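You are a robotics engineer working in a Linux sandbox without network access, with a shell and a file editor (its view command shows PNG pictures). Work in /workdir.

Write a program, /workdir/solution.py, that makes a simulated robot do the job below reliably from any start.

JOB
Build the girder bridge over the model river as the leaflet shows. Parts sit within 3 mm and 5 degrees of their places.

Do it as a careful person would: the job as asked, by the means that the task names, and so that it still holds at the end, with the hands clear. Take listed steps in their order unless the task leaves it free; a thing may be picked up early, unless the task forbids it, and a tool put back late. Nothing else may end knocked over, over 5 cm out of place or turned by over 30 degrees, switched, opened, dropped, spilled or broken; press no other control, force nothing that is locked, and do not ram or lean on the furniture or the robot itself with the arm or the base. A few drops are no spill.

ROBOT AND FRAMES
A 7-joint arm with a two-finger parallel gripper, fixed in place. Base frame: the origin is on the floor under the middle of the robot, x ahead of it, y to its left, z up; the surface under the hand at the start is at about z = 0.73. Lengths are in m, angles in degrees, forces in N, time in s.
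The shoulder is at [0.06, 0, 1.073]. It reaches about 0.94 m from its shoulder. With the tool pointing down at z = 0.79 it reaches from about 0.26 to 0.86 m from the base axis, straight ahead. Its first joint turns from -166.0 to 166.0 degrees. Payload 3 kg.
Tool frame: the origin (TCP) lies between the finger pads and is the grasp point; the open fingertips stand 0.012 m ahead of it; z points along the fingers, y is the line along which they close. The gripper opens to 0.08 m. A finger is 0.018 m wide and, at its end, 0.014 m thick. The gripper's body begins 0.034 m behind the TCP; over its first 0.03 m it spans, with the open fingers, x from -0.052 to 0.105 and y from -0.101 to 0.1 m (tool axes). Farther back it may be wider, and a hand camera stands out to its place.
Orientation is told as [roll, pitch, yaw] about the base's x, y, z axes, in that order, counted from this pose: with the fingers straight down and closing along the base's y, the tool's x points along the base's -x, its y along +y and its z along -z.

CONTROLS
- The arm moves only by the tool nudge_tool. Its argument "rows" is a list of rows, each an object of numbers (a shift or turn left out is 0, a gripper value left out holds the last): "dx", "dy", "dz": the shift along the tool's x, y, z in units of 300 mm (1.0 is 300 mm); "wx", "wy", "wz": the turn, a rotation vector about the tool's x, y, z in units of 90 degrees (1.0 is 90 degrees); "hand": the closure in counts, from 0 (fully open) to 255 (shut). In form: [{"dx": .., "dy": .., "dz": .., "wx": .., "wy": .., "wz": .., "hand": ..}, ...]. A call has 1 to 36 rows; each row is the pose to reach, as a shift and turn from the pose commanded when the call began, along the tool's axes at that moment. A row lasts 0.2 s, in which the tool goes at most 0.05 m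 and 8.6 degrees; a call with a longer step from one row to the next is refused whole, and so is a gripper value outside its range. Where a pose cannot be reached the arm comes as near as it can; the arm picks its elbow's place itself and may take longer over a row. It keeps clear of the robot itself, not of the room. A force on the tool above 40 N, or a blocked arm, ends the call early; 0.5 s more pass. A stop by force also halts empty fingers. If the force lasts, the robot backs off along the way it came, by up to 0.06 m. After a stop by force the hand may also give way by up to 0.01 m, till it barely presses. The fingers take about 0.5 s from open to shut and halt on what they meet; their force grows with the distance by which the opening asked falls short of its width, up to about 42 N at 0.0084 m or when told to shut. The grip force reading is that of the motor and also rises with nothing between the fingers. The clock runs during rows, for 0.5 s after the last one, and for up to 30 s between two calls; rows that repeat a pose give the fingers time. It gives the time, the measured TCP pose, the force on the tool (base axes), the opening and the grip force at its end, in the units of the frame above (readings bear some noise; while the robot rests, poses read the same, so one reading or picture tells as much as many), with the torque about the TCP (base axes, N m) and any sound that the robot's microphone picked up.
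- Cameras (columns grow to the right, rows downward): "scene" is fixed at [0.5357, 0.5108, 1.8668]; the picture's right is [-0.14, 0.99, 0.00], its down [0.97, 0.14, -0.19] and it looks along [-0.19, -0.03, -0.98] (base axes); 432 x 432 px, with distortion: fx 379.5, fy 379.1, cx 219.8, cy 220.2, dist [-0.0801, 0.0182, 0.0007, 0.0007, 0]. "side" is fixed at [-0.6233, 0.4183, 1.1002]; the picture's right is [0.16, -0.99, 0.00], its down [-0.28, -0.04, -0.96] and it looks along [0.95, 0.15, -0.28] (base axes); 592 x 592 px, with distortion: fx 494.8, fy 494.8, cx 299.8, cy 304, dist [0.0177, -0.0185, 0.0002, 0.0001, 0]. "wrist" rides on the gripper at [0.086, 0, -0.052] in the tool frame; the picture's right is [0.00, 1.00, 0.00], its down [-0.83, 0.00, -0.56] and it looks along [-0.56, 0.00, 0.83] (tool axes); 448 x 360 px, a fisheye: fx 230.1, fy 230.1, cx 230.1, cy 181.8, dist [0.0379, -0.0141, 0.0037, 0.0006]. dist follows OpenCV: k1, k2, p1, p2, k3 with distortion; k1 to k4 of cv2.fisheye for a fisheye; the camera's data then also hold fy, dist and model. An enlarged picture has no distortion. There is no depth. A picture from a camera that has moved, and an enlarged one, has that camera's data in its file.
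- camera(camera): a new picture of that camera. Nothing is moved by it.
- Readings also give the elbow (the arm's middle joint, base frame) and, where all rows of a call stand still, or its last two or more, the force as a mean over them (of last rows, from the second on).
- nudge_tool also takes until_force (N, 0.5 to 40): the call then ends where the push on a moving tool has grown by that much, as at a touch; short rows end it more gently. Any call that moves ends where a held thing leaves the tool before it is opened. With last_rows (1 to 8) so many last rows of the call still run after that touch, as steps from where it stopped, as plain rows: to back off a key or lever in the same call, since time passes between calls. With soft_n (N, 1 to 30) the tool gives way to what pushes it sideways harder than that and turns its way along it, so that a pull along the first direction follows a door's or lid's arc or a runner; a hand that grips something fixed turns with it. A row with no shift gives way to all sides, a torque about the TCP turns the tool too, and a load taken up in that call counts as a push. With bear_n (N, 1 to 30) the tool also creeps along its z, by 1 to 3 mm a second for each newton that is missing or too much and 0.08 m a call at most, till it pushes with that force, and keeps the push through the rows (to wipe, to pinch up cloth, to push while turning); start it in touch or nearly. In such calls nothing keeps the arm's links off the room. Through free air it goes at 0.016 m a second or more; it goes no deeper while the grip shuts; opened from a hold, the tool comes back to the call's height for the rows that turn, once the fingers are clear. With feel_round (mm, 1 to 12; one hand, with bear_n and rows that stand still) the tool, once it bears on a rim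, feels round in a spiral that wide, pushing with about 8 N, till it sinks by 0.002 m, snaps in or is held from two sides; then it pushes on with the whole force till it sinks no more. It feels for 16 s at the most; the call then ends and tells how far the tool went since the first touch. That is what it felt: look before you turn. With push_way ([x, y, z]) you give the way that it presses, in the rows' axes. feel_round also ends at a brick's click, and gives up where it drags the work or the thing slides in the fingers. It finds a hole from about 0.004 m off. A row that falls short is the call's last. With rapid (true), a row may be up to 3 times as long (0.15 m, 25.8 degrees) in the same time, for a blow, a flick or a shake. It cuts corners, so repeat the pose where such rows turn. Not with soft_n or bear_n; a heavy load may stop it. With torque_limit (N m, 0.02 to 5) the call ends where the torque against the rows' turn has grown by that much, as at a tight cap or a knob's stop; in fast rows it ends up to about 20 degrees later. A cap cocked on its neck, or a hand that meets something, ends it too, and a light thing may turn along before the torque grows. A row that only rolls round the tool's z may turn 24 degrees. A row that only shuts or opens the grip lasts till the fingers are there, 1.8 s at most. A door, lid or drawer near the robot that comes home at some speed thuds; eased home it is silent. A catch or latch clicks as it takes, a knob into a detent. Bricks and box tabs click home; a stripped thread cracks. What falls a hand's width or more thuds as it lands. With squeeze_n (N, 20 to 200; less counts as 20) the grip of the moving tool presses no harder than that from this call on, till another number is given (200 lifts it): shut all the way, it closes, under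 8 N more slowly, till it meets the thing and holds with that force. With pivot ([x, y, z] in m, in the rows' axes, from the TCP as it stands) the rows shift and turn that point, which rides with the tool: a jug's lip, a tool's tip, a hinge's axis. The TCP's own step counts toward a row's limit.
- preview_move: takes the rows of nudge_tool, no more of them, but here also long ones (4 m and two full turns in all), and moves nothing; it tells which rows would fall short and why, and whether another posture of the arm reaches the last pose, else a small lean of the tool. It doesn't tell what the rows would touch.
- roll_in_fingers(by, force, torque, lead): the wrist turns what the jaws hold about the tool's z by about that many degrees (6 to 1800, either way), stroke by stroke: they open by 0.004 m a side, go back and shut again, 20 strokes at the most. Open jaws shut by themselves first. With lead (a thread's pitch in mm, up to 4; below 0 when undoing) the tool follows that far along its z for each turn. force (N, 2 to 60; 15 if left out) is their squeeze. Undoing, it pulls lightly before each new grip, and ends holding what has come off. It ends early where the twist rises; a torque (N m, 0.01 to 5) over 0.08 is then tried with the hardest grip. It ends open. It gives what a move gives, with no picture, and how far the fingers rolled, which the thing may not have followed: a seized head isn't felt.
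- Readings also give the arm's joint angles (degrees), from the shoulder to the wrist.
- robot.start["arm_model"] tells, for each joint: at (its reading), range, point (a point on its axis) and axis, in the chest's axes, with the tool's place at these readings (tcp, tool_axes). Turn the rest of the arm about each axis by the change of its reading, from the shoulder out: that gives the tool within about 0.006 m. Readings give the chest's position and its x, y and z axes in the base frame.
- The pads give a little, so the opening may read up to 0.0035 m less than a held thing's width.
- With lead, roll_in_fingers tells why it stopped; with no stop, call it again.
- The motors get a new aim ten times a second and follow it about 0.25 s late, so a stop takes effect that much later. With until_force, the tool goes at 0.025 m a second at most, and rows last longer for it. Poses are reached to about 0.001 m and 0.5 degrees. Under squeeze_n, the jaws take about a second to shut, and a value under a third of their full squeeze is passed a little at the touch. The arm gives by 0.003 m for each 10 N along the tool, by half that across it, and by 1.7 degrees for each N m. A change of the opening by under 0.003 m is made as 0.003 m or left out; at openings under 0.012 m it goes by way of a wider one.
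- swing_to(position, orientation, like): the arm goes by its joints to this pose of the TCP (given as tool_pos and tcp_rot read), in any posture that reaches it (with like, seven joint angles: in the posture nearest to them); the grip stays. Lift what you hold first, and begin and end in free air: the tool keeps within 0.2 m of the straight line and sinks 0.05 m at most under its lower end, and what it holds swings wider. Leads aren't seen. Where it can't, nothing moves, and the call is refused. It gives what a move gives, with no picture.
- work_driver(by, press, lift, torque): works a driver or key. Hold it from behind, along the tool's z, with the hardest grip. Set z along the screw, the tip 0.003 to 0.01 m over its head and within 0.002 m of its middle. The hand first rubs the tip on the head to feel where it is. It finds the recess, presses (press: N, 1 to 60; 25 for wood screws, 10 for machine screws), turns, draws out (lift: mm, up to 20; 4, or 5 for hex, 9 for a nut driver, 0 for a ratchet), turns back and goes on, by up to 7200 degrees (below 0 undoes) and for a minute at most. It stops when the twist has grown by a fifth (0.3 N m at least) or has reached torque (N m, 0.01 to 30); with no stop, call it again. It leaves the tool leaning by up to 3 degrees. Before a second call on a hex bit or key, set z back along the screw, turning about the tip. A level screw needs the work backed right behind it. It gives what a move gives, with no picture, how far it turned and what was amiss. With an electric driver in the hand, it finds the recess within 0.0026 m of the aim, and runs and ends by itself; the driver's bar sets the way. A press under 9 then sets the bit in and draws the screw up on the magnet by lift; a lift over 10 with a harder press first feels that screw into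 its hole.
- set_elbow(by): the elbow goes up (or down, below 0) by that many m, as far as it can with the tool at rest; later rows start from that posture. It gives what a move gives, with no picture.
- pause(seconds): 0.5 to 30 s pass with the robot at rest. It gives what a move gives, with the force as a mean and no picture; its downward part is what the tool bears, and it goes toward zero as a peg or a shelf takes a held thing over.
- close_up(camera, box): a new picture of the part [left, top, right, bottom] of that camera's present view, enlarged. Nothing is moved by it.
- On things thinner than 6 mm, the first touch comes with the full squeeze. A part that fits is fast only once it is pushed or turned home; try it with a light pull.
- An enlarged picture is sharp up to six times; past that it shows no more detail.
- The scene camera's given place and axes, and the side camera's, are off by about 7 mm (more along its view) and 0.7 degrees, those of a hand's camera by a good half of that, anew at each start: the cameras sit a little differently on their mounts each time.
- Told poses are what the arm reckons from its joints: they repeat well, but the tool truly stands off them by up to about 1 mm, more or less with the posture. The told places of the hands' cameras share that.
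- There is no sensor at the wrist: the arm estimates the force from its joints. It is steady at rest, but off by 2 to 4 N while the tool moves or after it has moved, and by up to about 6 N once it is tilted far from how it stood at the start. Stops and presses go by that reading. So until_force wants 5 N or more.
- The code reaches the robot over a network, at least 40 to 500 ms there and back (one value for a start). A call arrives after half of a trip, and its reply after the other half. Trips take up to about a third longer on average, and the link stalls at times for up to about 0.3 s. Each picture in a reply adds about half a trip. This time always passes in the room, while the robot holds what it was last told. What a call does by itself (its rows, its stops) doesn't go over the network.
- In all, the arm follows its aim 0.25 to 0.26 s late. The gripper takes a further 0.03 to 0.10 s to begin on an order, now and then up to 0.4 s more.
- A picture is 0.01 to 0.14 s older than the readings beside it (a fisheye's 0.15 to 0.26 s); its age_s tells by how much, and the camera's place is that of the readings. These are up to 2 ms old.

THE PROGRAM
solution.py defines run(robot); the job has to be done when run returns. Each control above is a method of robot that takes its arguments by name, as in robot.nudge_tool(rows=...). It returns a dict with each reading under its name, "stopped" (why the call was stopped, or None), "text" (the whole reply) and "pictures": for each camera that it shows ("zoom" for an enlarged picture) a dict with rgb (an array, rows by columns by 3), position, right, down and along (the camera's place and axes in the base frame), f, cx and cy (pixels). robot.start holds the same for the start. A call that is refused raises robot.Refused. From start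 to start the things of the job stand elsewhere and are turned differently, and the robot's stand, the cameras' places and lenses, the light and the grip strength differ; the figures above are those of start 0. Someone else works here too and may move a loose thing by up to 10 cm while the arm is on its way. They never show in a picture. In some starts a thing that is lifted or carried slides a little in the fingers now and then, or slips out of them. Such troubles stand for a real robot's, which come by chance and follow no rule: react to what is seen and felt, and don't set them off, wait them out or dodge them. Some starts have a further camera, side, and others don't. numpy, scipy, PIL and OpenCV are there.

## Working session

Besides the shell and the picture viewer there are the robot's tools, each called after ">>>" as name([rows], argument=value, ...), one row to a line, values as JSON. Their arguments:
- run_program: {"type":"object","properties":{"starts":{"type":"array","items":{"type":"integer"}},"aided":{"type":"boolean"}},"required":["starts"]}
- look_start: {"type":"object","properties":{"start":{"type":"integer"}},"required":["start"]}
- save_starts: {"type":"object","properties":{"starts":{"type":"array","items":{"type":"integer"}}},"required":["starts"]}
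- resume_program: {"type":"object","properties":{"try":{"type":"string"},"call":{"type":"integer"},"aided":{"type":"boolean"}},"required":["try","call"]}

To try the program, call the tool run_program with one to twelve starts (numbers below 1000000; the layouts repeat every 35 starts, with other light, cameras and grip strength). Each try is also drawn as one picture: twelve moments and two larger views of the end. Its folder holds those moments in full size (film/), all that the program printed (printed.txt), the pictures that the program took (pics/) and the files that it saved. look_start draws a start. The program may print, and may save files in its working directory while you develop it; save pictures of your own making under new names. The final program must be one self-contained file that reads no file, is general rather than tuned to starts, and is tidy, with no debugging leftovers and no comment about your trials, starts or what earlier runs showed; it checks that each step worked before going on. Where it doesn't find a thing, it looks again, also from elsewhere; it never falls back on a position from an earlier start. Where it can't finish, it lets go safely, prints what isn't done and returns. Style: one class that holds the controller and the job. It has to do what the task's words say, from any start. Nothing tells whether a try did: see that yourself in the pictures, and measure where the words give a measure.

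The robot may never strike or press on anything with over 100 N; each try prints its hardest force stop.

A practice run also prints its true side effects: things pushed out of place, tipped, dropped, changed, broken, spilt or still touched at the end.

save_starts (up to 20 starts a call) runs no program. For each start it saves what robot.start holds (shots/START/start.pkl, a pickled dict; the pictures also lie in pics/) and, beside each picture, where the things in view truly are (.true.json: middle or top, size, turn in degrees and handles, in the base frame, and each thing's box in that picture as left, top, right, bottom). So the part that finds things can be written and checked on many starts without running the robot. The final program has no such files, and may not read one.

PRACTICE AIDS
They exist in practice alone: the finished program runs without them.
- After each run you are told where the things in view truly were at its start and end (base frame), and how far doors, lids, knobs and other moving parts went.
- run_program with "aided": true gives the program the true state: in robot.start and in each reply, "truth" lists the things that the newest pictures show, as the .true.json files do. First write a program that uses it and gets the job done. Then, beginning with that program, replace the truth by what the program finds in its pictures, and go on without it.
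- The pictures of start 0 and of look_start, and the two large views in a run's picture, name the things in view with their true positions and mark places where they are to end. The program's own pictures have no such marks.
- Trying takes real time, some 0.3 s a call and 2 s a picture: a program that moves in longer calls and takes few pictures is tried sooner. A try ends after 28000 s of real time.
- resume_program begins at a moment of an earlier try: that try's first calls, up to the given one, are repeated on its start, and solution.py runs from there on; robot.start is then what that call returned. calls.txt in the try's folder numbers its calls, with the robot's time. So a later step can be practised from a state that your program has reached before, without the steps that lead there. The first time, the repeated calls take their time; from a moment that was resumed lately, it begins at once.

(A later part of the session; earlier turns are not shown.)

```bash
cd /workdir && ls runs | tail -5 && ls runs/054_start2027 && grep -n -i "stop" runs/054_start2027/log.txt | head -30; wc -l runs/054_start2027/log.txt
```

```text
051_start2029
051_start2030
051_start2031
053_start2020
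054_start2027
calls.txt
film
film.png
log.pkl
log.txt
pics
printed.txt
solution.py
89:[  421]   #70 nudge 4 ['until'] t=546.6 [473.8 387.3 752.9] [-0.3, 0.2, 139.8] e [0.1 -2.4 -13.3 0.3 0 -0.2] F [-2 -3 0] w 0.0 q [37 12 121 -18 24 -84] stopped in row 4: the force on the tool changed by as much as was aske
90:[  424]   #71 nudge 16 ['bear_', 'push_'] t=550.2 [545.8 407.7 752.5] [0.3, 0.3, 139.6] e [-9.5 11.9 0.4 -0.6 0.1 0.2] F [-2 -1 0] w 0.0 q [45 13 105 -17 33 -88] stopped in row 15: the force on the tool passed its limit at 40 N (the
126:[  509]   #101 nudge 2 ['until'] t=628.4 [536.5 300 796.7] [0.0, -49.8, -140.0] e [-3.8 0.1 -3.6 0.3 0.3 -0.1] F [0 -3 1] w 26.5 q [62 30 70 -25 105 -173] stopped in row 2: the force on the tool changed by as much as was aske
207:[  657]   #168 nudge 2 ['until'] t=777.1 [543.2 205.5 839.7] [0.7, -55.5, 130.2] e [-4.4 -1.6 -3.3 -0.5 0 -0.1] F [0 -1 3] w 26.9 q [37 20 110 35 72 -143] stopped in row 2: the force on the tool changed by as much as was aske
269 runs/054_start2027/log.txt
```

```bash
cd /workdir && cat src/e_main.py
```

```text
# ---------------------------------------------------------------- the job

def crosswise(x, z):
    return shift(x, 0, z) @ turn(Z, 90)


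# The leaflet's steps: each part with its place on the base and the depth to which it engages.
STEPS = [Record(shape=shape, place=place, depth=depth) for shape, places, depth in (
    (PIER, [crosswise(x, 15) for x in (-85, 85)], 9),
    (CAP, [crosswise(x, 61) for x in (-85, 85)], 9),
    (GIRDER, [shift(0, y, 65) for y in (-30, 30)], 13),
    (BEAM, [crosswise(x, 90) for x in (-96, 96, -32, 32)], 13),
    (TRACK, [shift(0, 0, 99)], 11),
    (RAILING, [shift(0, y, 100) for y in (-45, 45)], 10)) for place in places]
DECK = assembly([(step.shape, step.place) for step in STEPS if step.shape is BEAM or step.shape is TRACK])
KINDS = (PIER, CAP, GIRDER, BEAM, TRACK, RAILING)
HALF_TURNS = (np.eye(4), turn(Z, 180))
HOLDERS = {GIRDER.name: shift(0, 116, 8), RAILING.name: shift(0, 74, 9)}

# Parts of the wrist camera's view.
WIDE, MIDDLE, NEAR = [30, 10, 430, 300], [110, 10, 350, 250], [70, 10, 390, 290]

SAFE_LEVEL = TABLE + 75
TOPS = TABLE + np.array([0.4, 8.4, 15.4])
TOUCH = 7.0
MOST_TROUBLES = 20

# Ways for a part to lie: its roll, its pitch and the height of its lowest point over the table.
EVERYDAY_RESTS = [(0, 0, 6), (90, 0, 4), (12, 0, 1), (0, 12, 1)]
UPTURNED_RESTS = [(180, 0, 4), (172, 0, 1), (180, 5, 1)]
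FALLEN_RESTS = [*product(range(0, 181, 30), (0, 15, -15, 40, -40), (2, 15)), (0, 90, 6), (0, 70, 4), (90, 70, 4)]
PERCHED_RESTS = [*product(range(0, 181, 45), (0, 15, -15), range(30, 121, 15)),
                 *product(range(0, 181, 45), (35, -35, 60, -60), (15, 35, 60))]


def board_under(girder):
    """The board that holds a girder along its far side."""
    options = [levelled(girder) @ half @ shift(y=-116) for half in HALF_TURNS]
    return min(options, key=lambda pose: np.linalg.norm(pose[:3, 3] - SHOULDER))


def settled(shape, pose):
    """The pose of a part made level on the top that it seems to rest on, or None if it doesn't."""
    up = np.round(pose[2, :3])
    height = apply(pose, shape.middle)[2] - abs(up) @ (shape.high - shape.middle)
    level = min(TOPS, key=lambda top: abs(top - height))
    if abs(level - height) > 3.5 or unit(up) @ pose[2, :3] < np.cos(np.radians(3.5)) or abs(up).sum() != 1:
        return None
    middle = frame(apply(pose, shape.middle))
    return middle @ shift(z=level - height) @ turn(np.degrees(np.cross(pose[:3, :3] @ up, Z))) @ inv(middle) @ pose


def squared(pose, grasp):
    """A part's pose in the tool's frame once the jaws have squared and centred it."""
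    pose = turn(np.degrees(np.cross(pose[:3, :3] @ np.round(grasp[:3, 1]), Y))) @ pose
    return shift(y=-apply(pose, grasp[:3, 3])[1]) @ pose


class BridgeBuilder:
    """Moves the arm, keeps track of where everything is, and builds the bridge."""

    def __init__(self, robot):
        self.robot = robot
        self.offset = np.eye(4)
        self.note(robot.start)
        self.camera_on_hand = inv(self.tool) @ camera_of(robot.start['pictures']['wrist'])
        self.mount = np.eye(4)
        self.base = None
        self.boards, self.room_things = [], [(TABLE_TOP, shift(z=TABLE))]
        self.loose, self.built, self.pending = [], [], list(STEPS)
        self.held = None
        self.focus = self.tool
        self.dead_ends, self.visited = [], []
        self.chance = np.random.default_rng(0)

    # ------------------------------------------------------------ what is known

    def note(self, reply):
        """Takes the tool's pose, the opening and the joint angles from a reply."""
        axes = Rotation.from_euler('xyz', reply['tcp_rot'], degrees=True).as_matrix() @ TOOL_DOWN
        self.tool = frame(np.multiply(reply['tool_pos'], 1000), axes) @ self.offset
        self.opening = reply['width'] * 1000
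        self.joints = np.array(reply['joint angles'])
        return reply

    def bridge(self):
        if self.base is None:
            return []
        return [(BASE, self.base)] + [(step.shape, self.base @ step.place) for step in self.built]

    def fixtures(self):
        return self.bridge() + [(BOARD, pose) for pose in self.boards]

    def things(self, but=None):
        """Everything on the table, as (shape, pose) pairs."""
        return self.fixtures() + [(part.shape, part.pose) for part in without(self.loose, but)]

    def obstacles(self, but=None):
        return boxes_of(self.things(but) + self.room_things)

    def missing(self, shape, score=0.0):
        """How many parts of a kind are still needed, and not found with at least this score."""
        return (sum(step.shape is shape for step in self.pending)
                - sum(part.shape is shape and part.score >= score for part in self.loose))

    def missing_kinds(self):
        return [shape for shape in KINDS if self.missing(shape, 0.48) > 0]

    def holders(self, shape):
        return [board @ HOLDERS[shape.name] for board in self.boards if shape.name in HOLDERS]

    def seats(self, shape):
        """The places where a part of this kind reaches into a holder or into the bridge."""
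        return self.holders(shape) + [self.base @ step.place for step in self.pending if step.shape is shape]

    def load(self, tool):
        return [(self.held.shape, tool @ self.held.pose)] if self.held else []

    # ------------------------------------------------------------ moving

    def follow(self, poses, opening=None, **options):
        """Moves the tool through the poses; gives the reason if it was stopped."""
        stopped = None
        while poses and not stopped:
            rows, poses = rows_of(self.tool, poses[:24]), poses[24:]
            if opening is not None:
                rows[0]['hand'] = float(np.clip(255 * (1 - opening / 80), 0, 255))
            stopped = self.note(self.robot.nudge_tool(rows=rows, **options))['stopped']
            if poses and np.any(np.greater(gap(self.tool, poses[0]), (49, 8.5))):
                poses = blend(self.tool, poses[0]) + poses[1:]
        if self.held and (self.opening < 2.5 or 'left the tool' in (stopped or '')):
            name, self.held, self.focus = self.held.shape.name, None, self.tool
            raise RuntimeError(f'the {name} has slipped from the fingers')
        return stopped

    def go(self, poses, opening=None):
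        """A move through free air, which has to arrive."""
        stopped = self.follow(poses + poses[-1:], opening)
        if abs(self.joints[2]) > 30 and not stopped and not strain(self.tool):
            self.note(self.robot.set_elbow(by=0.1))
        if not stopped and 3 < gap(self.tool, poses[-1])[0] < 30:
            stopped = self.follow(blend(self.tool, poses[-1], 15, 4) + poses[-1:])
        distance, angle = gap(self.tool, poses[-1])
        if stopped or distance > 5 or angle > 3:
            self.dead_ends.append((poses[-1], 150))
            raise RuntimeError(stopped or 'the arm fell short of its aim')

    def feel_to(self, tool):
        """A slow move that ends at a touch; gives the height that was left to go."""
        self.follow(blend(self.tool, tool, 10, 2), until_force=TOUCH)
        return self.tool[2, 3] - tool[2, 3]

    def feel_round(self, width):
        """Bears down on the held part and feels round for its way in."""
        self.follow([self.tool] * 3, bear_n=9, feel_round=width, push_way=(-self.tool[2, :3]).tolist())

    def lowest(self, tool):
        """The height of the lowest point of the hand and of what it holds."""
        centres, axes, halves = boxes_of([(make_hand(self.opening), tool)] + self.load(tool))
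        return (centres[:, 2] - (abs(axes[:, 2]) * halves).sum(1)).min()

    def above(self, tool, level=SAFE_LEVEL):
        """The tool pose raised until nothing of the hand or its load is below the level."""
        return raised(tool, max(level - self.lowest(tool), 0))

    def headroom(self, tool, hand, obstacles):
        """How much the tool has to be raised to pass over the things, and what room it lacks even then."""
        margin = 12 + self.held.shape.high[0] / 10 if self.held else 0
        least = max((TABLE + 22 + margin if self.held else SAFE_LEVEL) - self.lowest(tool), 0)
        options = []
        for height in least + np.arange(0, 260, 8):
            pose = within_reach(raised(tool, height))
            spare = room(hand, [pose], obstacles) - (8 if self.held else 15)
            for shape, carried in self.load(pose):
                # A part that hangs on its end may slide down a long way before it leaves the fingers.
                sag = max(apply(carried, shape.vertices)[..., 2].max() - pose[2, 3] - margin, 0)
                boxes = boxes_of([(shape, carried), (shape, shift(z=-sag) @ carried)])
                spare = min(spare, clearance(boxes, obstacles).min() - margin)
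            options.append((height, max(-spare, 0)))
            if spare >= 0:
                break
        return min(options, key=lambda option: option[0] / 40 + option[1])

    def untangle(self):
        """Turns a wrist that has flipped over back again, high above the table."""
        self.follow(blend(self.tool, self.above(self.tool, TABLE + 170), 20))
        for share in (0.8, 0):
            roll, twist = share * self.joints[4], share * (self.joints[6] + 45) - 45
            goal = np.array([heading(self.base[:3, 3] - SHOULDER), -30, 0, 150, roll, 45, twist])
            steps = np.linspace(self.joints, goal, int(abs(goal - self.joints).sum() / 6) + 2)
            self.follow([tool_by_joints(self.robot.start['arm_model'], joints) for joints in steps])

    def travel(self, goal, opening=None):
        """Goes to a pose, or as little above it as the things allow, on a low way that clears them."""
        if abs(self.joints[4]) > 115:
            self.untangle()
        obstacles, hand = self.obstacles(), make_hand(round(max(self.opening, opening or 0)))
        routes = []
        for late in (0, 1, -1):
            poses = [self.tool] + blend(self.tool, goal, 32, 7.5, late)
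            heights, lacks = np.array([self.headroom(pose, hand, obstacles) for pose in poses]).T
            routes.append((lacks.max() + lacks.mean(), poses, heights))
            if lacks.max() < 2:
                break
        _, poses, heights = min(routes, key=lambda route: route[0])
        rank = np.arange(len(poses))
        ramps = heights - 25 * np.maximum(abs(rank - rank[:, None]) - 1, 0)
        corners = [raised(pose, height) for pose, height in zip(poses + poses[-1:], [*ramps.max(1), heights[-1]])]
        corners = [self.tool, *map(within_reach, corners[:1] + corners)]
        self.go([pose for start, end in zip(corners, corners[1:]) for pose in blend(start, end)], opening)

    def reachable(self, tools):
        """Asks the arm whether it could pass through these poses in turn."""
        poses = [pose for start, end in zip([self.tool] + tools, tools) for pose in blend(start, end, 400, 60)]
        return not self.robot.preview_move(rows=rows_of(self.tool, poses)).get('would fall short')

    # ------------------------------------------------------------ looking

    def photograph_scene(self):
        height, width = self.robot.start['pictures']['scene']['rgb'].shape[:2]
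        return make_view(self.robot.close_up(camera='scene', box=[0, 0, width, height])['pictures']['zoom'])

    def photograph(self, box):
        """A picture by the wrist camera, whose told place also brings the tool's pose up to date."""
        view = make_view(self.robot.close_up(camera='wrist', box=box)['pictures']['zoom'], self.mount)
        reading, self.tool = self.tool @ inv(self.offset), view.told @ inv(self.camera_on_hand)
        self.offset = inv(reading) @ self.tool
        view.hand = [(make_hand(self.opening, with_camera=False), self.tool)]
        return view

    def magnify(self, point):
        """A much enlarged picture of a point, from where the hand is."""
        lens, ray = self.robot.start['pictures']['wrist'], unit(apply(inv(self.tool @ self.camera_on_hand), point))
        pixel = (lens['cx'], lens['cy']) + lens['f'] * np.arccos(ray[2]) * unit(ray[:2])
        middle = np.clip(pixel, 65, np.subtract(lens['rgb'].shape[1::-1], 65)).astype(int)
        return self.photograph([*(middle - 65).tolist(), *(middle + 65).tolist()])

    def best_viewpoint(self, options):
        """Out of (cost, tool pose) pairs, the cheapest pose that the arm can reach."""
        for cost, tool in sorted(options, key=lambda option: option[0])[:8]:
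            if cost < 25 and self.reachable([tool]):
                return tool
        raise RuntimeError('the camera cannot be brought to look there')

    def look(self, target, distance, twist=0, lean=0, apart=0):
        """Pictures a point from above: by choice with this twist and lean, and this far from the last viewpoint."""
        obstacles, options = self.obstacles(), []
        for turned, leaned in product((0, 30, -30, 60, -60, 100, -100, 140, -140, 180), (0, 12, -12, 24, -24, 36, 48)):
            axes = (tool_at(np.r_[target, twist + turned, 0, 0, 0]) @ turn(Y, 21 - lean - leaned))[:3, :3]
            tool = frame(target - axes @ (CAMERA + distance * unit(np.array([-0.385, 0, 1]))), axes)
            cramped = max(20 - room(make_hand(80), [tool], obstacles), 0) + max(SAFE_LEVEL - self.lowest(tool), 0)
            alike = max(apart - np.linalg.norm(apply(tool, CAMERA) - apply(self.tool, CAMERA)), 0)
            options.append((strain(tool) + cramped + alike / 15 + abs(turned) / 100 + abs(leaned) / 12, tool))
        self.travel(self.best_viewpoint(options), 80)
        return self.photograph(MIDDLE)

    def look_twice(self, point, distance=400):
        target = np.r_[point[:2], TABLE]
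        return [self.look(target, distance, lean=22), self.look(target, distance, apart=0.35 * distance)]

    def look_aside(self, tool, opening=None):
        """A close picture of the place of a grasp, from an angle that shows the flank of the part."""
        obstacles, hand = self.obstacles(), make_hand(80)
        options = []
        for roll, pitch, yaw in product((28, -28), (0, 12, -12, 24, -24), (0, 30, -30)):
            pose = within_reach(self.above(backed(tool @ turn(tool[2, :3], yaw) @ turn(Y, pitch) @ turn(X, roll), 85)))
            options.append((strain(pose) + (abs(pitch) + abs(yaw)) / 20 - room(hand, [pose], obstacles) / 10, pose))
        self.travel(self.best_viewpoint(options), opening)
        return self.photograph(NEAR)

    def look_closely(self, tool, opening=None):
        """Two close pictures of the place of a grasp: from the side, then along the fingers."""
        aside = self.look_aside(tool, opening)
        self.travel(self.above(backed(tool, 55)))
        return [aside, self.photograph(NEAR)]

    def overlook(self, point, farthest):
        """A wide picture from high up, taken on the way from the shoulder to a point."""
        toward = (point - SHOULDER) * (1, 1, 0)
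        spot = SHOULDER + unit(toward) * min(max(np.linalg.norm(toward) - 20, 400), farthest)
< truncated lines 281-630 >
...earance(boxes_of([(shape, pose)]), around).min() < -1
                        or cv2.pointPolygonTest(known_table, (middle + way)[:2].tolist(), True) < -15):
                    break
                tools = pose @ grips[good]
                eases.append((np.minimum(rooms(hand, tools, around), 0) - costs[good] - strain(tools)).max())
                if len(eases) > 1:
                    ways.append((len(eases) / 4 - sum(eases[-2:]) + self.chance.random(), way))
        return [way for _, way in sorted(ways, key=lambda option: option[0])]

    def stroke_for(self, part):
        """The first and the last tool pose of a stroke that draws a low part into the open, or None."""
        around, (costs, tools) = self.obstacles(part), presses(part.shape, part.pose)
        costs = costs + strain(tools) + 100 * (rooms(make_hand(0), tools, around) < 0)
        tools = [tools[k] for k in np.argsort(costs)[:30] if costs[k] < 15 and tools[k, 2, 3] < SAFE_LEVEL]
        for way, tool in product(self.ways_out(part)[:20], tools):
            stroke = [frame(share * way) @ tool for share in np.linspace(0, 1, 5)]
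            if room(make_hand(0), stroke, around) > 0 and strain(stroke[-1]) < 15 and self.reachable(stroke[::4]):
                return stroke[::4]
        return None

    # ------------------------------------------------------------ handling

    def locate(self, part, views):
        """Corrects a loose part's pose from close pictures; tells whether it is still there."""
        shape, others = part.shape, self.things(part)
        steps = [(0, 0), (0, 3), (0, -3)] + [(x, 0) for x in (4.5, -4.5, 9, -9, 18, -18)]
        best = best_fit(shape, [part.pose @ shift(*step) for step in steps], views, LYING, others=others)
        if (slender(shape) and best.match < 0.6) or (shape is PIER and best.pose[2, 2] < 0.7):
            # From afar, it is easily taken for one that lies the other way round.
            rival = best_fit(shape, [swung(shape, best.pose, 180 * X)], views, LYING, (2, 4), others=others)
            best = rival if rival.merit > (1.3 if slender(shape) else 1) * abs(best.merit) else best
        latest = fit(shape, best.pose, views[-1:], UNMOVED, 0.5, others=others)
        if best.count < 100 or best.match < (0.35 if best.colour > 0.3 else 0.55) or latest.match < 0.33:
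            return False
        part.pose, level = best.pose, settled(shape, best.pose)
        if level is not None:
            result = fit(shape, level, views, (5, 5, 0.3, 0.1, 0.1, 5), 1.5, others=others)
            if result.support > 0.9 * best.support:
                part.pose = result.pose
        return True

    def neighbours(self, parts):
        """The other loose parts that lie within a finger's width of these, the nearest first."""
        boxes = boxes_of([(part.shape, part.pose) for part in parts])
        others = [(clearance(boxes_of([(other.shape, other.pose)]), boxes).min(), other)
                  for other in self.loose if other.shape is not parts[0].shape]
        return [other for distance, other in sorted(others, key=lambda pair: pair[0]) if distance < 25]

    def approach(self, parts, step, stuck):
        """Brings the open hand over one of the parts or, if stuck, over one that hems them in; gives the plan."""
        for part in parts + self.neighbours(parts) * stuck:
            self.focus = part.pose
            self.visited.append(part.pose)
            for looks in range(4):
                plan, expected = self.plan_for(part, step), part.pose
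                if plan is None:
                    break
                if not self.locate(part, self.look_closely(expected @ plan.grasp, plan.opening)):
                    self.dead_ends.append((expected @ plan.grasp, 20))
                    raise RuntimeError(f'the {part.shape.name} is not where it was')
                if max(gap(expected, part.pose)) < 4 and (looks or not plan.rough):
                    return plan
        return None

    def draw_out(self, part):
        """Slides a part that lies too cramped to be gripped, with the closed fingertips on top of it."""
        stroke = self.stroke_for(part)
        if stroke is None:
            raise RuntimeError(f'there is no way to get at the {part.shape.name}')
        first, last = stroke
        self.focus = last
        self.travel(backed(first, 50), 0)
        self.go(blend(self.tool, backed(first, 25)))
        if not 1.5 < self.feel_to(shift(z=-12) @ first) < 20:
            raise RuntimeError(f'the fingertips did not come down on the {part.shape.name}')
        self.follow(blend(self.tool, last @ inv(first) @ self.tool, 6), bear_n=8, push_way=(-self.tool[2, :3]).tolist())
        self.go(blend(self.tool, backed(self.tool, 40), 14))
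        part.pose = last @ inv(first) @ part.pose
        self.rescan(part.pose[:3, 3], 200)

    def pick(self, plan):
        """Grips a part as planned, checks the grip by its width, and lifts the part a little."""
        part = plan.part
        tool = part.pose @ plan.grasp
        self.go(blend(self.tool, backed(tool, 45)))
        self.dead_ends.append((tool, 20))
        if self.feel_to(tool) > 2.5:
            raise RuntimeError(f'the fingers met something beside the {part.shape.name}')
        self.follow([self.tool] * 2, 0, squeeze_n=40)
        # Jaws that come at a slant may square the part only once it is lifted.
        slack = 2.5 + 20 * np.sort(abs(plan.grasp[:3, 1]))[1]
        if self.opening < 2.5 or not (plan.rough or -4 < self.opening - plan.width < slack):
            raise RuntimeError(f'the fingers did not close on the {part.shape.name}')
        self.dead_ends.pop()
        self.loose, pose = without(self.loose, part), inv(self.tool) @ part.pose
        self.held = Record(shape=part.shape, pose=pose if plan.rough else squared(pose, plan.grasp), rough=plan.rough,
                           grip=plan.grasp[:3, 3], origin=part.pose)
        self.go(blend(self.tool, raised(self.tool, 22), 8))

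    def check_hold(self, view):
        """Measures how the held part sits in the fingers, where it may have slid; tells whether it could."""
        held = self.held
        if held.shape is RAILING and abs(held.pose[1, 1]) > 0.99:
            # From above, a railing's bars show only how it lies sideways; a slide shows on the face of its end.
            pose = fit(RAILING, self.tool @ held.pose, [view], (0.01, 1, 0.01, 0.4, 0.01, 0.4), 1.2, self.tool).pose
            hold, near_end = inv(self.tool) @ pose, RAILING.middle + X * RAILING.high * np.sign(held.pose[0, 0])
            view = self.magnify(apply(pose, near_end))
            best = fit_held(RAILING_ENDS, hold, self.tool, [view], partial(end_face_match, view))
        else:
            best = fit_held(held.shape, held.pose, self.tool, [view])
        if best.match < 0.42:
            return False
        # The jaws centre what they hold, which shows where their middle truly is.
        aside = shift(y=apply(inv(self.tool) @ best.pose, held.grip)[1] * (abs(held.pose[1, 1]) > 0.99))
        self.tool, self.offset = self.tool @ aside, self.offset @ aside
        self.camera_on_hand = inv(aside) @ self.camera_on_hand
        held.pose = inv(self.tool) @ best.pose
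        return True

    def let_go(self):
        """Opens the fingers as wide as there is room for, and draws them back."""
        obstacles, self.held, away = self.obstacles(), None, backed(self.tool, 55)
        openings = [min(round(self.opening) + play, 80) for play in (7, 12, 20)]
        opening = max(openings, key=lambda width: min(room(make_hand(width), [self.tool], obstacles), 0) + width / 50)
        self.follow([self.tool] * 2, opening)
        self.go(blend(self.tool, away, 14))

    def straighten(self):
        """With a seated railing in the fingers, pushes the deck back over the middle of the base."""
        for _ in range(3):
            views = [self.photograph(NEAR)]
            if not self.check_base(views):
                break
            base, offset = self.footing(views)
            # Lengthwise, a push on one side shears the deck, so there the railing's own offset counts.
            offset[0] = (inv(base) @ self.tool @ self.held.pose)[0, 3]
            if np.linalg.norm(offset) < 1:
                break
            push = levelled(base)[:3, :2] @ -offset
            self.follow([frame(push) @ self.tool] * 2)
            self.base = frame(push / 2) @ self.base

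    def build_in(self, step, goal):
        """Lowers the held part into its place, lets go, and checks that it sits right."""
        place, self.focus = inv(self.base) @ goal, goal

        def aim(height):
            return shift(z=height) @ self.base @ place @ inv(self.held.pose)

        def measure():
            view = self.photograph(NEAR)
            if not self.check_hold(view):
                raise RuntimeError(f'the {step.shape.name} cannot be made out in the fingers')
            return self.check_base([view])

        def seated():
            if self.tool[2, 3] - aim(0)[2, 3] < 2.1:
                return True
            measure()
            distance, angle = gap(self.tool @ self.held.pose, self.base @ place)
            return distance < 3.6 and angle < 1.5

        self.travel(aim(step.depth + 10))
        if not measure():
            raise RuntimeError('the base is not where it was')
        for attempt in range(4):
            for _ in range(3):
                self.feel_to(aim(step.depth + 4))
                measure()
                distance, angle = gap(self.tool, aim(step.depth + 4))
                if distance < 1.5 and angle < 0.7:
                    break
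            self.follow([aim(step.depth + 2)] * 2)
            self.feel_to(aim(0.6))
            if seated():
                break
            if attempt:
                self.feel_round(2)
                if seated():
                    break
            self.go(blend(self.tool, shift(z=step.depth + 2) @ self.tool, 8))
        else:
            raise RuntimeError(f'the {step.shape.name} does not go home')
        if step.shape is TRACK:
            # The fingertips have come down on the girders, and would drag them over as they open.
            self.follow([shift(z=1.6) @ self.tool] * 2)
        elif step.shape is RAILING:
            self.straighten()
        tool = self.tool
        self.let_go()
        self.built.append(self.pending.pop(0))
        views = [self.photograph(NEAR), self.look_aside(tool)]
        if not (self.check_base(views) and self.judge(step, views) < 1):
            raise RuntimeError(f'the {step.shape.name} does not seem to sit right')

    def set_down(self, goal):
        """Puts the held part down on a board: by sight as far as it shows, then by touch."""
        self.focus = goal
        self.travel(goal @ inv(self.held.pose))
        for height in (18, 6):
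            seen = not self.held.rough and self.check_hold(self.photograph(NEAR))
            tool = goal @ inv(self.held.pose)
            left = self.feel_to(shift(z=height) @ tool)
        if left > 1.5 and any(gap(goal, holder)[0] < 1 for holder in self.holders(self.held.shape)):
            self.feel_round(3)
            tool = frame((self.tool - tool)[:3, 3] * (1, 1, 0)) @ tool
        self.feel_to(shift(z=-4 if seen else -12) @ tool)
        part = Record(shape=self.held.shape, pose=self.tool @ self.held.pose, score=0.5, merit=0.1)
        self.let_go()
        self.loose.append(part)
        return seen

    def free_hand(self):
        """Puts down what the hand holds, opens it and takes it up, clear of everything."""
        if self.held:
            self.follow(blend(self.tool, raised(self.tool, 15), 8))
            part = Record(shape=self.held.shape, pose=self.tool @ self.held.pose)
            berths = self.berths(part, [(square_roll_of(part.pose), 0)])[:36]
            plans = self.plans(part, berths, [np.zeros(1), [self.opening], inv(self.held.pose)[None]])
            self.set_down(plans[0].goal if plans else self.held.origin)
        elif self.opening > 2.5:
            self.follow([self.tool] * 2, self.opening + 7)
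        self.follow(blend(self.tool, self.above(self.tool, TABLE + 170), 20))
        if strain(self.tool) > 1:
            self.follow(blend(self.tool, frame(0.2 * (SHOULDER - self.tool[:3, 3])) @ self.tool))

    def recover(self, thorough):
        """After a mishap: frees the hand and looks at the place where it happened, if need be at all the rest too."""
        mishap, holding = self.focus, self.held is not None
        self.free_hand()
        for pose in self.boards * thorough + [self.focus] * holding + [mishap]:
            self.rescan(pose[:3, 3], 200)

    def advance(self, stuck):
        """Takes the next part one transfer nearer to its place."""
        step = self.pending[0]
        parts = sorted((part for part in self.loose if part.shape is step.shape),
                       key=lambda part: gap(part.pose, self.base @ step.place)[0] / 2000 - part.pose[2, 2])
        if not parts:
            return self.search(step.shape)
        plan = self.approach(parts, step, stuck)
        if plan is None and stuck:
            return self.draw_out(parts[self.chance.integers(len(parts))])
        if plan is None:
            raise RuntimeError(f'there is no way to grip the {step.shape.name}')
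        self.pick(plan)
        if plan.step:
            self.build_in(step, plan.goal)
        elif not self.set_down(plan.goal):
            self.rescan(plan.goal[:3, 3], 200)
        if not self.pending:
            self.inspect(self.look_twice(self.base[:3, 3], 340))

    def build(self):
        """Surveys the table and works through the steps; after a mishap, it looks anew and carries on from there."""
        surveyed, amiss, troubles = False, False, []
        for _ in range(6 * len(STEPS)):
            setbacks = troubles.count(len(self.built))
            try:
                if not surveyed:
                    self.survey()
                elif amiss:
                    self.recover(thorough=setbacks % 3 == 0)
                else:
                    self.advance(stuck=setbacks > 1)
                surveyed, amiss = True, False
            except (RuntimeError, self.robot.Refused) as trouble:
                amiss = True
                troubles.append(len(self.built))
                print(f'Trouble: {trouble}.')
            if len(troubles) > MOST_TROUBLES or not (self.pending or amiss):
                break

    def run(self):
        """Builds the bridge. However that ends, the hand is freed and what is left undone is told."""
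        for stage in (self.build, self.free_hand):
            try:
                stage()
            except Exception as trouble:
                print(f'Stopped: {trouble}.')
        undone = ', '.join(step.shape.name for step in self.pending)
        print(f'Not built in: {undone}.' if undone else 'The bridge is built.')


def run(robot):
    BridgeBuilder(robot).run()
```

```bash
cd /workdir && sed -n 80,98p runs/054_start2027/log.txt | cut -c1-520; sed -n 280,470p src/e_main.py
```

```text
[  400]   #66 pic 20 creep [0 -0.1 -0.4 0 0 0]
[  402]   base [0 0.1 -0.2 0 0 0] m=0.55
[  403]   misfit track 0.41 [-0.4 0.2 -1 0.2 -0.3 0.1] [381.7 463.1 828.7][0.3 -0.3 54] m=0.75/0.34 n=1333
[  403]   misfit railing 0.28 [0.2 0 0.7 0.7 -0.1 -0.1] [418.6 437.1 831.4][0.8 -0.1 53.9] m=0.49/0.14 n=1108
[  404]   misfit railing inf [-17.2 2.3 -0.5 6.6 -2.1 -0.3] [333.8 477.3 830.3][6.7 -2.1 53.6] m=0.18/-0.01 n=926
[  405] == complete railing 12
[  409] == draw_out 12
[  419]   #68 nudge 16 [] t=543.3 [473.7 384.9 848.8] [0.1, 0.2, 139.9] e [0.7 -1.4 -0.6 0.1 0.1 -0.1] F [-2 -3 0] w 0.0 q [24 17 124 -12 34 -88] 
[  420]   #69 nudge 3 [] t=544.5 [472.4 387.5 776.8] [0.0, -0.2, 140.3] e [-0.1 -1.5 -0.4 0.1 -0.2 -0.4] F [-2 -1 1] w 0.0 q [34 14 122 -17 26 -86] 
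[  421]   #70 nudge 4 ['until'] t=546.6 [473.8 387.3 752.9] [-0.3, 0.2, 139.8] e [0.1 -2.4 -13.3 0.3 0 -0.2] F [-2 -3 0] w 0.0 q [37 12 121 -18 24 -84] stopped in row 4: the force on the tool changed by as much as was aske
[  424]   #71 nudge 16 ['bear_', 'push_'] t=550.2 [545.8 407.7 752.5] [0.3, 0.3, 139.6] e [-9.5 11.9 0.4 -0.6 0.1 0.2] F [-2 -1 0] w 0.0 q [45 13 105 -17 33 -88] stopped in row 15: the force on the tool passed its limit at 40 N (the
[  425]   #72 nudge 4 [] t=551.6 [545.6 409.1 793.4] [0.1, 0.3, 139.7] e [-0.8 -0.7 -0.9 0.2 0 -0.1] F [-3 -2 -2] w 0.0 q [40 15 106 -16 36 -89] 
[  425] == rescan 12
[  427]   #74 nudge 18 [] t=556.0 [550.3 377.2 994.1] [-0.1, -1.1, 37.7] e [0.5 0.1 -0.9 0 -0.2 -0.2] F [-1 -1 2] w 80.0 q [16 2 110 -1 54 0] 
[  428]   #75 pic 21 creep [0 0.2 0.1 0 0 0]
[  429]   #77 nudge 13 [] t=559.5 [640 378.4 990.4] [-0.2, 20.9, -22.5] e [1.1 -0.5 -1.1 0 -0.2 -0.2] F [-1 -1 0] w 80.0 q [39 -3 72 18 83 46] 
[  430]   #78 pic 22 creep [-0.1 0.2 0 0.2 0 0]
[  432]   #80 nudge 16 [] t=563.8 [358.3 429.7 994.6] [0.2, -1.4, 55.1] e [1.1 0.8 -0.5 0.1 -0.4 -0.1] F [0 -2 0] w 80.0 q [1 10 130 0 48 0] 
[  433]   #81 pic 23 creep [0.1 -0.5 0.2 -0.2 0.1 0]
        spot = SHOULDER + unit(toward) * min(max(np.linalg.norm(toward) - 20, 400), farthest)
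        self.travel(self.above(tool_at(np.r_[spot, 0, 0, 8, 0]), TABLE + 330), 80)
        return self.photograph(WIDE)

    def glances(self, view):
        """A picture, and then as many more to the left and the right as are asked for."""
        ahead = self.tool[:3, 3] - SHOULDER
        yield view
        for angle in (0, 30, -30, 60, -60):
            yield self.overlook(SHOULDER + apply(turn(Z, angle), ahead), 450)

    def find_base(self, first):
        """The rough pose of the base, from a first picture or from further ones."""
        for view in self.glances(first):
            for found in detect([view], BASE, [shift(z=TABLE)], self.tool[:3, 3], 700, 5, doubt=(20, 20, 8, 1, 1, 10)):
                if found.score > (0.2 if self.built else 0.4):
                    halves = [levelled(found.pose) @ half for half in HALF_TURNS]
                    return min(halves, key=lambda pose: gap(pose, self.tool if self.base is None else self.base)[1])
        raise RuntimeError('the base is nowhere to be seen')

    def find_leaflet(self, view):
        """The leaflet, which leans away from the robot, or None."""
        doubt, fits = (30, 30, 15, 0.5, 0.5, 10), []
        for found in detect([view], LEAFLET, [shift(z=TABLE) @ LEAFLET_LEAN], self.tool[:3, 3], 800, 8, doubt=doubt):
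            middle = frame(apply(found.pose, LEAFLET.middle))
            if found.pose[:2, 1] @ (middle[:3, 3] - SHOULDER)[:2] < 0:
                # Its outline looks much the same the other way round.
                found = best_fit(LEAFLET, [middle @ turn(Z, 180) @ inv(middle) @ found.pose], [view], doubt, (15, 40))
            fits.append(found)
        best = max(fits, key=lambda found: found.score, default=None)
        return levelled(best.pose) @ LEAFLET_LEAN if best and best.score > 0.3 else None

    def find_boards(self, first):
        """Finds the two boards by the girders that stand along their far sides."""
        for view in self.glances(first):
            for girder in detect([view], GIRDER, [shift(z=TABLE + 8)], self.base[:3, 3], 600, 4, 6, LYING):
                board = board_under(girder.pose)
                if girder.score > 0.15 and all(gap(board, pose)[0] > 250 for pose in self.boards + [self.base]):
                    self.boards.append(board)
            if len(self.boards) >= 2:
                break
        self.boards = sorted(self.boards[:2], key=lambda pose: -heading(pose[:3, 3] - SHOULDER))

    def survey(self):
        """Finds the base, the leaflet, the boards, the wall and the parts."""
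        self.base, self.boards, self.loose, self.room_things = None, [], [], self.room_things[:1]
        scene = self.photograph_scene()
        self.base = self.find_base(scene)
        overview = self.overlook(self.base[:3, 3], 600)
        self.base = self.find_base(overview)
        for view in (scene, self.photograph_scene(), overview):
            leaflet = self.find_leaflet(view)
            if leaflet is not None:
                leaflet = fit(LEAFLET, leaflet, [overview], (15, 15, 1, 0.5, 0.5, 1.5), 15).pose
                self.room_things.append((LEAFLET, leaflet))
                break
        self.calibrate(overview)
        self.find_boards(overview)
        surveyed = [self.survey_board(index) for index in range(len(self.boards))]
        kinds = self.missing_kinds()
        for views, centre in surveyed:
            self.take_stock(views, centre, 260, kinds, EVERYDAY_RESTS)
        for _, centre in surveyed:
            if any(self.missing(shape, 0.3) > 0 for shape in KINDS):
                self.rescan(centre, 200)

    def calibrate(self, overview):
        """Learns how the camera truly sits on the hand, from views of the base with the wrist turned."""
        views = [overview]
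        for twist, lean in ((50, 15), (-45, -10), (-135, 20)):
            views.append(self.look(apply(self.base, BASE.middle), 250, twist, lean))
            for view in views:
                view.camera = view.told @ self.mount
            result = fit(BASE, levelled(self.base), views, ON_TABLE, 8, mount_doubt=(4, 4, 6, 0.5, 0.5, 0.5))
            self.base, self.mount = result.pose, result.mount
        if result.match < 0.3:
            raise RuntimeError('the base looks different from view to view')

    def survey_board(self, index):
        """Measures a board, what stands in its holders and the wall beside it; gives the pictures and their centre."""
        board = self.boards[index]
        centre = apply(board, np.array([0, -30, 0]))
        views = self.look_twice(centre)
        for girder in detect(views, GIRDER, [shift(z=TABLE + 8)], apply(board, 116 * Y), 50, count=1)[:1]:
            board = board_under(girder.pose)
        board = self.boards[index] = fit(BOARD, board, views, (1, 1, 0.3, 0.1, 0.1, 0.3), 1.5).pose
        wall = find_wall(self.photograph(WIDE), board, np.sign(board[:3, 0] @ (board[:3, 3] - self.base[:3, 3])))
        if wall is not None:
            self.room_things.append((WALL, wall))
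        self.take_stock(views, centre, 260)
        return views, centre

    def take_stock(self, views, centre, reach, kinds=(), rests=()):
        """Brings the list of loose parts up to date with pictures of the things around a centre."""
        fixtures, found = self.fixtures(), []
        ground = boxes_of(self.room_things[:1] + [(BOARD, pose) for pose in self.boards])
        for part in self.loose:
            again = best_fit(part.shape, [part.pose], views, UNMOVED, others=fixtures)
            found.append(again if np.linalg.norm(part.pose[:2, 3] - centre[:2]) < reach and again.count > 60 else part)
        for shape, holder in [(shape, holder) for shape in KINDS for holder in self.holders(shape)]:
            part = best_fit(shape, [holder], views, UNMOVED, others=fixtures)
            if part.score > 0.2 and part.count > 150:
                # Until the hand has been there, a holder is very likely to hold its part.
                untouched = all(gap(holder, pose)[0] > 20 for pose in self.visited)
                part.score, part.merit = part.score + 0.3 * untouched, part.merit + 0.05 * untouched
                found.append(part)
        for shape in kinds:
            poses = [resting(shape, roll, pitch, TABLE + height) for roll, pitch, height in rests]
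            fits = detect(views, shape, poses, centre, reach, others=fixtures)
            for part in [polish(one, views, fixtures) for one in fits[:3]] + fits[3:]:
                # From afar, shadows make a part seem to have sunk into what it rests on.
                depth = -clearance(boxes_of([(shape, part.pose)]), ground).min()
                part.pose = shift(z=np.clip(depth - 3, 0, 5)) @ part.pose
                found.append(part)
        for step in self.pending[:2] if kinds else []:
            starts = [self.base @ step.place @ shift(x, 0, 3) for x in (0, 9, -9, 18, -18)]
            found.append(best_fit(step.shape, starts, views, LYING, (2, 5), others=fixtures))
        self.loose = []
        for part in sorted(found, key=lambda part: -part.merit):
            contact = clearance(boxes_of([(part.shape, part.pose)]), self.obstacles()).min()
            sunk = any(gap(part.pose, seat)[0] < 10 for seat in self.seats(part.shape))
            if part.score > 0.26 and self.missing(part.shape) > 0 and (sunk or -4.5 < contact < 5) and all(
                    gap(part.pose, other.pose)[0] > 8 for other in self.loose if other.shape is part.shape):
                self.loose.append(part)

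    def search(self, shape):
        """Looks for a part that is missing: where the hand last worked, then all over the table."""
        toward = self.base[:3, 3] - SHOULDER
        spots = [pose[:3, 3] for pose in [*self.boards, self.base, self.focus]]
        spots += [SHOULDER + apply(turn(Z, angle), toward) for angle in (25, -25, 55, -55)]
        for aside, spot in product((0, 50, -50), spots):
            self.rescan(spot + aside * unit(toward * (1, 1, 0)), 200)
            if not self.missing(shape) or any(part.shape is shape for part in self.loose):
                return
        raise LookupError(f'no {shape.name} is to be seen')

    def rescan(self, spot, reach):
        """Looks again at the things around a spot, where parts may have come to lie in any way."""
        views = self.look_twice(spot, 340)
        for index, board in enumerate(self.boards):
            result = fit(BOARD, board, views, (3, 3, 0.3, 0.1, 0.1, 1), others=self.bridge())
            if result.count > 300 and result.match > 0.62:
                self.boards[index] = result.pose
        from_bridge = np.linalg.norm(spot[:2] - self.base[:2, 3])
        if from_bridge < 240:
            self.inspect(views if from_bridge < 60 else self.look_twice(self.base[:3, 3], 340))
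        self.take_stock(views, spot, reach)
        for rests in (EVERYDAY_RESTS, UPTURNED_RESTS, FALLEN_RESTS, PERCHED_RESTS)[:4 if from_bridge < 240 else 3]:
            self.take_stock(views, spot, reach, self.missing_kinds(), rests)

    def check_base(self, views):
        """Measures where the base stands, by all that is built on it."""
        whole = assembly([(BASE, np.eye(4))] + [(step.shape, step.place) for step in self.built])
        starts = [(0, 0, 0, 1.5), (0, 0, 0, 4), (2.5, 0, 0, 2), (-2.5, 0, 0, 2), (0, 2.5, 0, 2), (0, -2.5, 0, 2),
                  (0, 0, 1, 2), (0, 0, -1, 2)]
        result = max((fit(whole, levelled(self.base) @ shift(x, y) @ turn(Z, angle), views, ON_TABLE, spread,
                          others=self.load(self.tool)) for x, y, angle, spread in starts), key=lambda one: one.match)
        if result.match > 0.3:
            self.base = result.pose
        return result.match > 0.3

    def footing(self, views):
        """The pose of the base alone, and the deck's offset on it, which play and leaning girders allow."""
        starts, poses = [(0, 0), (2, 0), (-2, 0), (0, 2), (0, -2), (0, 4), (0, -4)], []
        for shape, names in ((BASE, [BASE.name]), (DECK, [BEAM.name, TRACK.name])):
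            others = [thing for thing in self.bridge() + self.load(self.tool) if thing[0].name not in names]
            results = [fit(shape, self.base @ shift(x, y), views, SLID, 1.5, self.base, others) for x, y in starts]
            best = max(results, key=lambda result: result.match)
            if best.count < 90 or best.match < 0.4:
                return self.base, np.zeros(2)
            poses.append(best.pose)
        return poses[0], (inv(poses[0]) @ poses[1])[:2, 3]

    def misfit(self, step, views):
        """How far a part is from the place of this step, as a share of what is allowed; nan if the place isn't seen."""
        expected = self.base @ step.place
        others = [thing for thing in self.bridge() if gap(thing[1], expected)[0] > 1]
        slips = [(0, 0, 0), (0, 4, 0), (0, 4, 2.5), (0, 4, -2.5)] + [(x, 2, 0) for x in (6, -6, 12, -12, 18, -18)]
        starts = [expected @ shift(x, 0, z) @ turn(Y, pitch) for x, z, pitch in slips]
        result = best_fit(step.shape, starts, views, (2, 2, 2, 2, 2, 2), axes=expected, others=others)
        if result.count < 60:
            return np.nan
        if result.match < (0.3 if result.colour > 0.3 else 0.5):
            return np.inf
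        errors = apply(result.pose, step.shape.vertices) - apply(expected, step.shape.vertices)
        return max(np.linalg.norm(errors, axis=2).max() / 4.2, np.linalg.norm(errors.mean((0, 1))) / 2.8,
                   np.linalg.norm(self.footing(views)[1]) / 2.5 if step is STEPS[-1] else 0)

    def judge(self, step, views):
        """The misfit of a step's part. Where it seems only a little amiss, a close look decides."""
        misfit = self.misfit(step, views)
```

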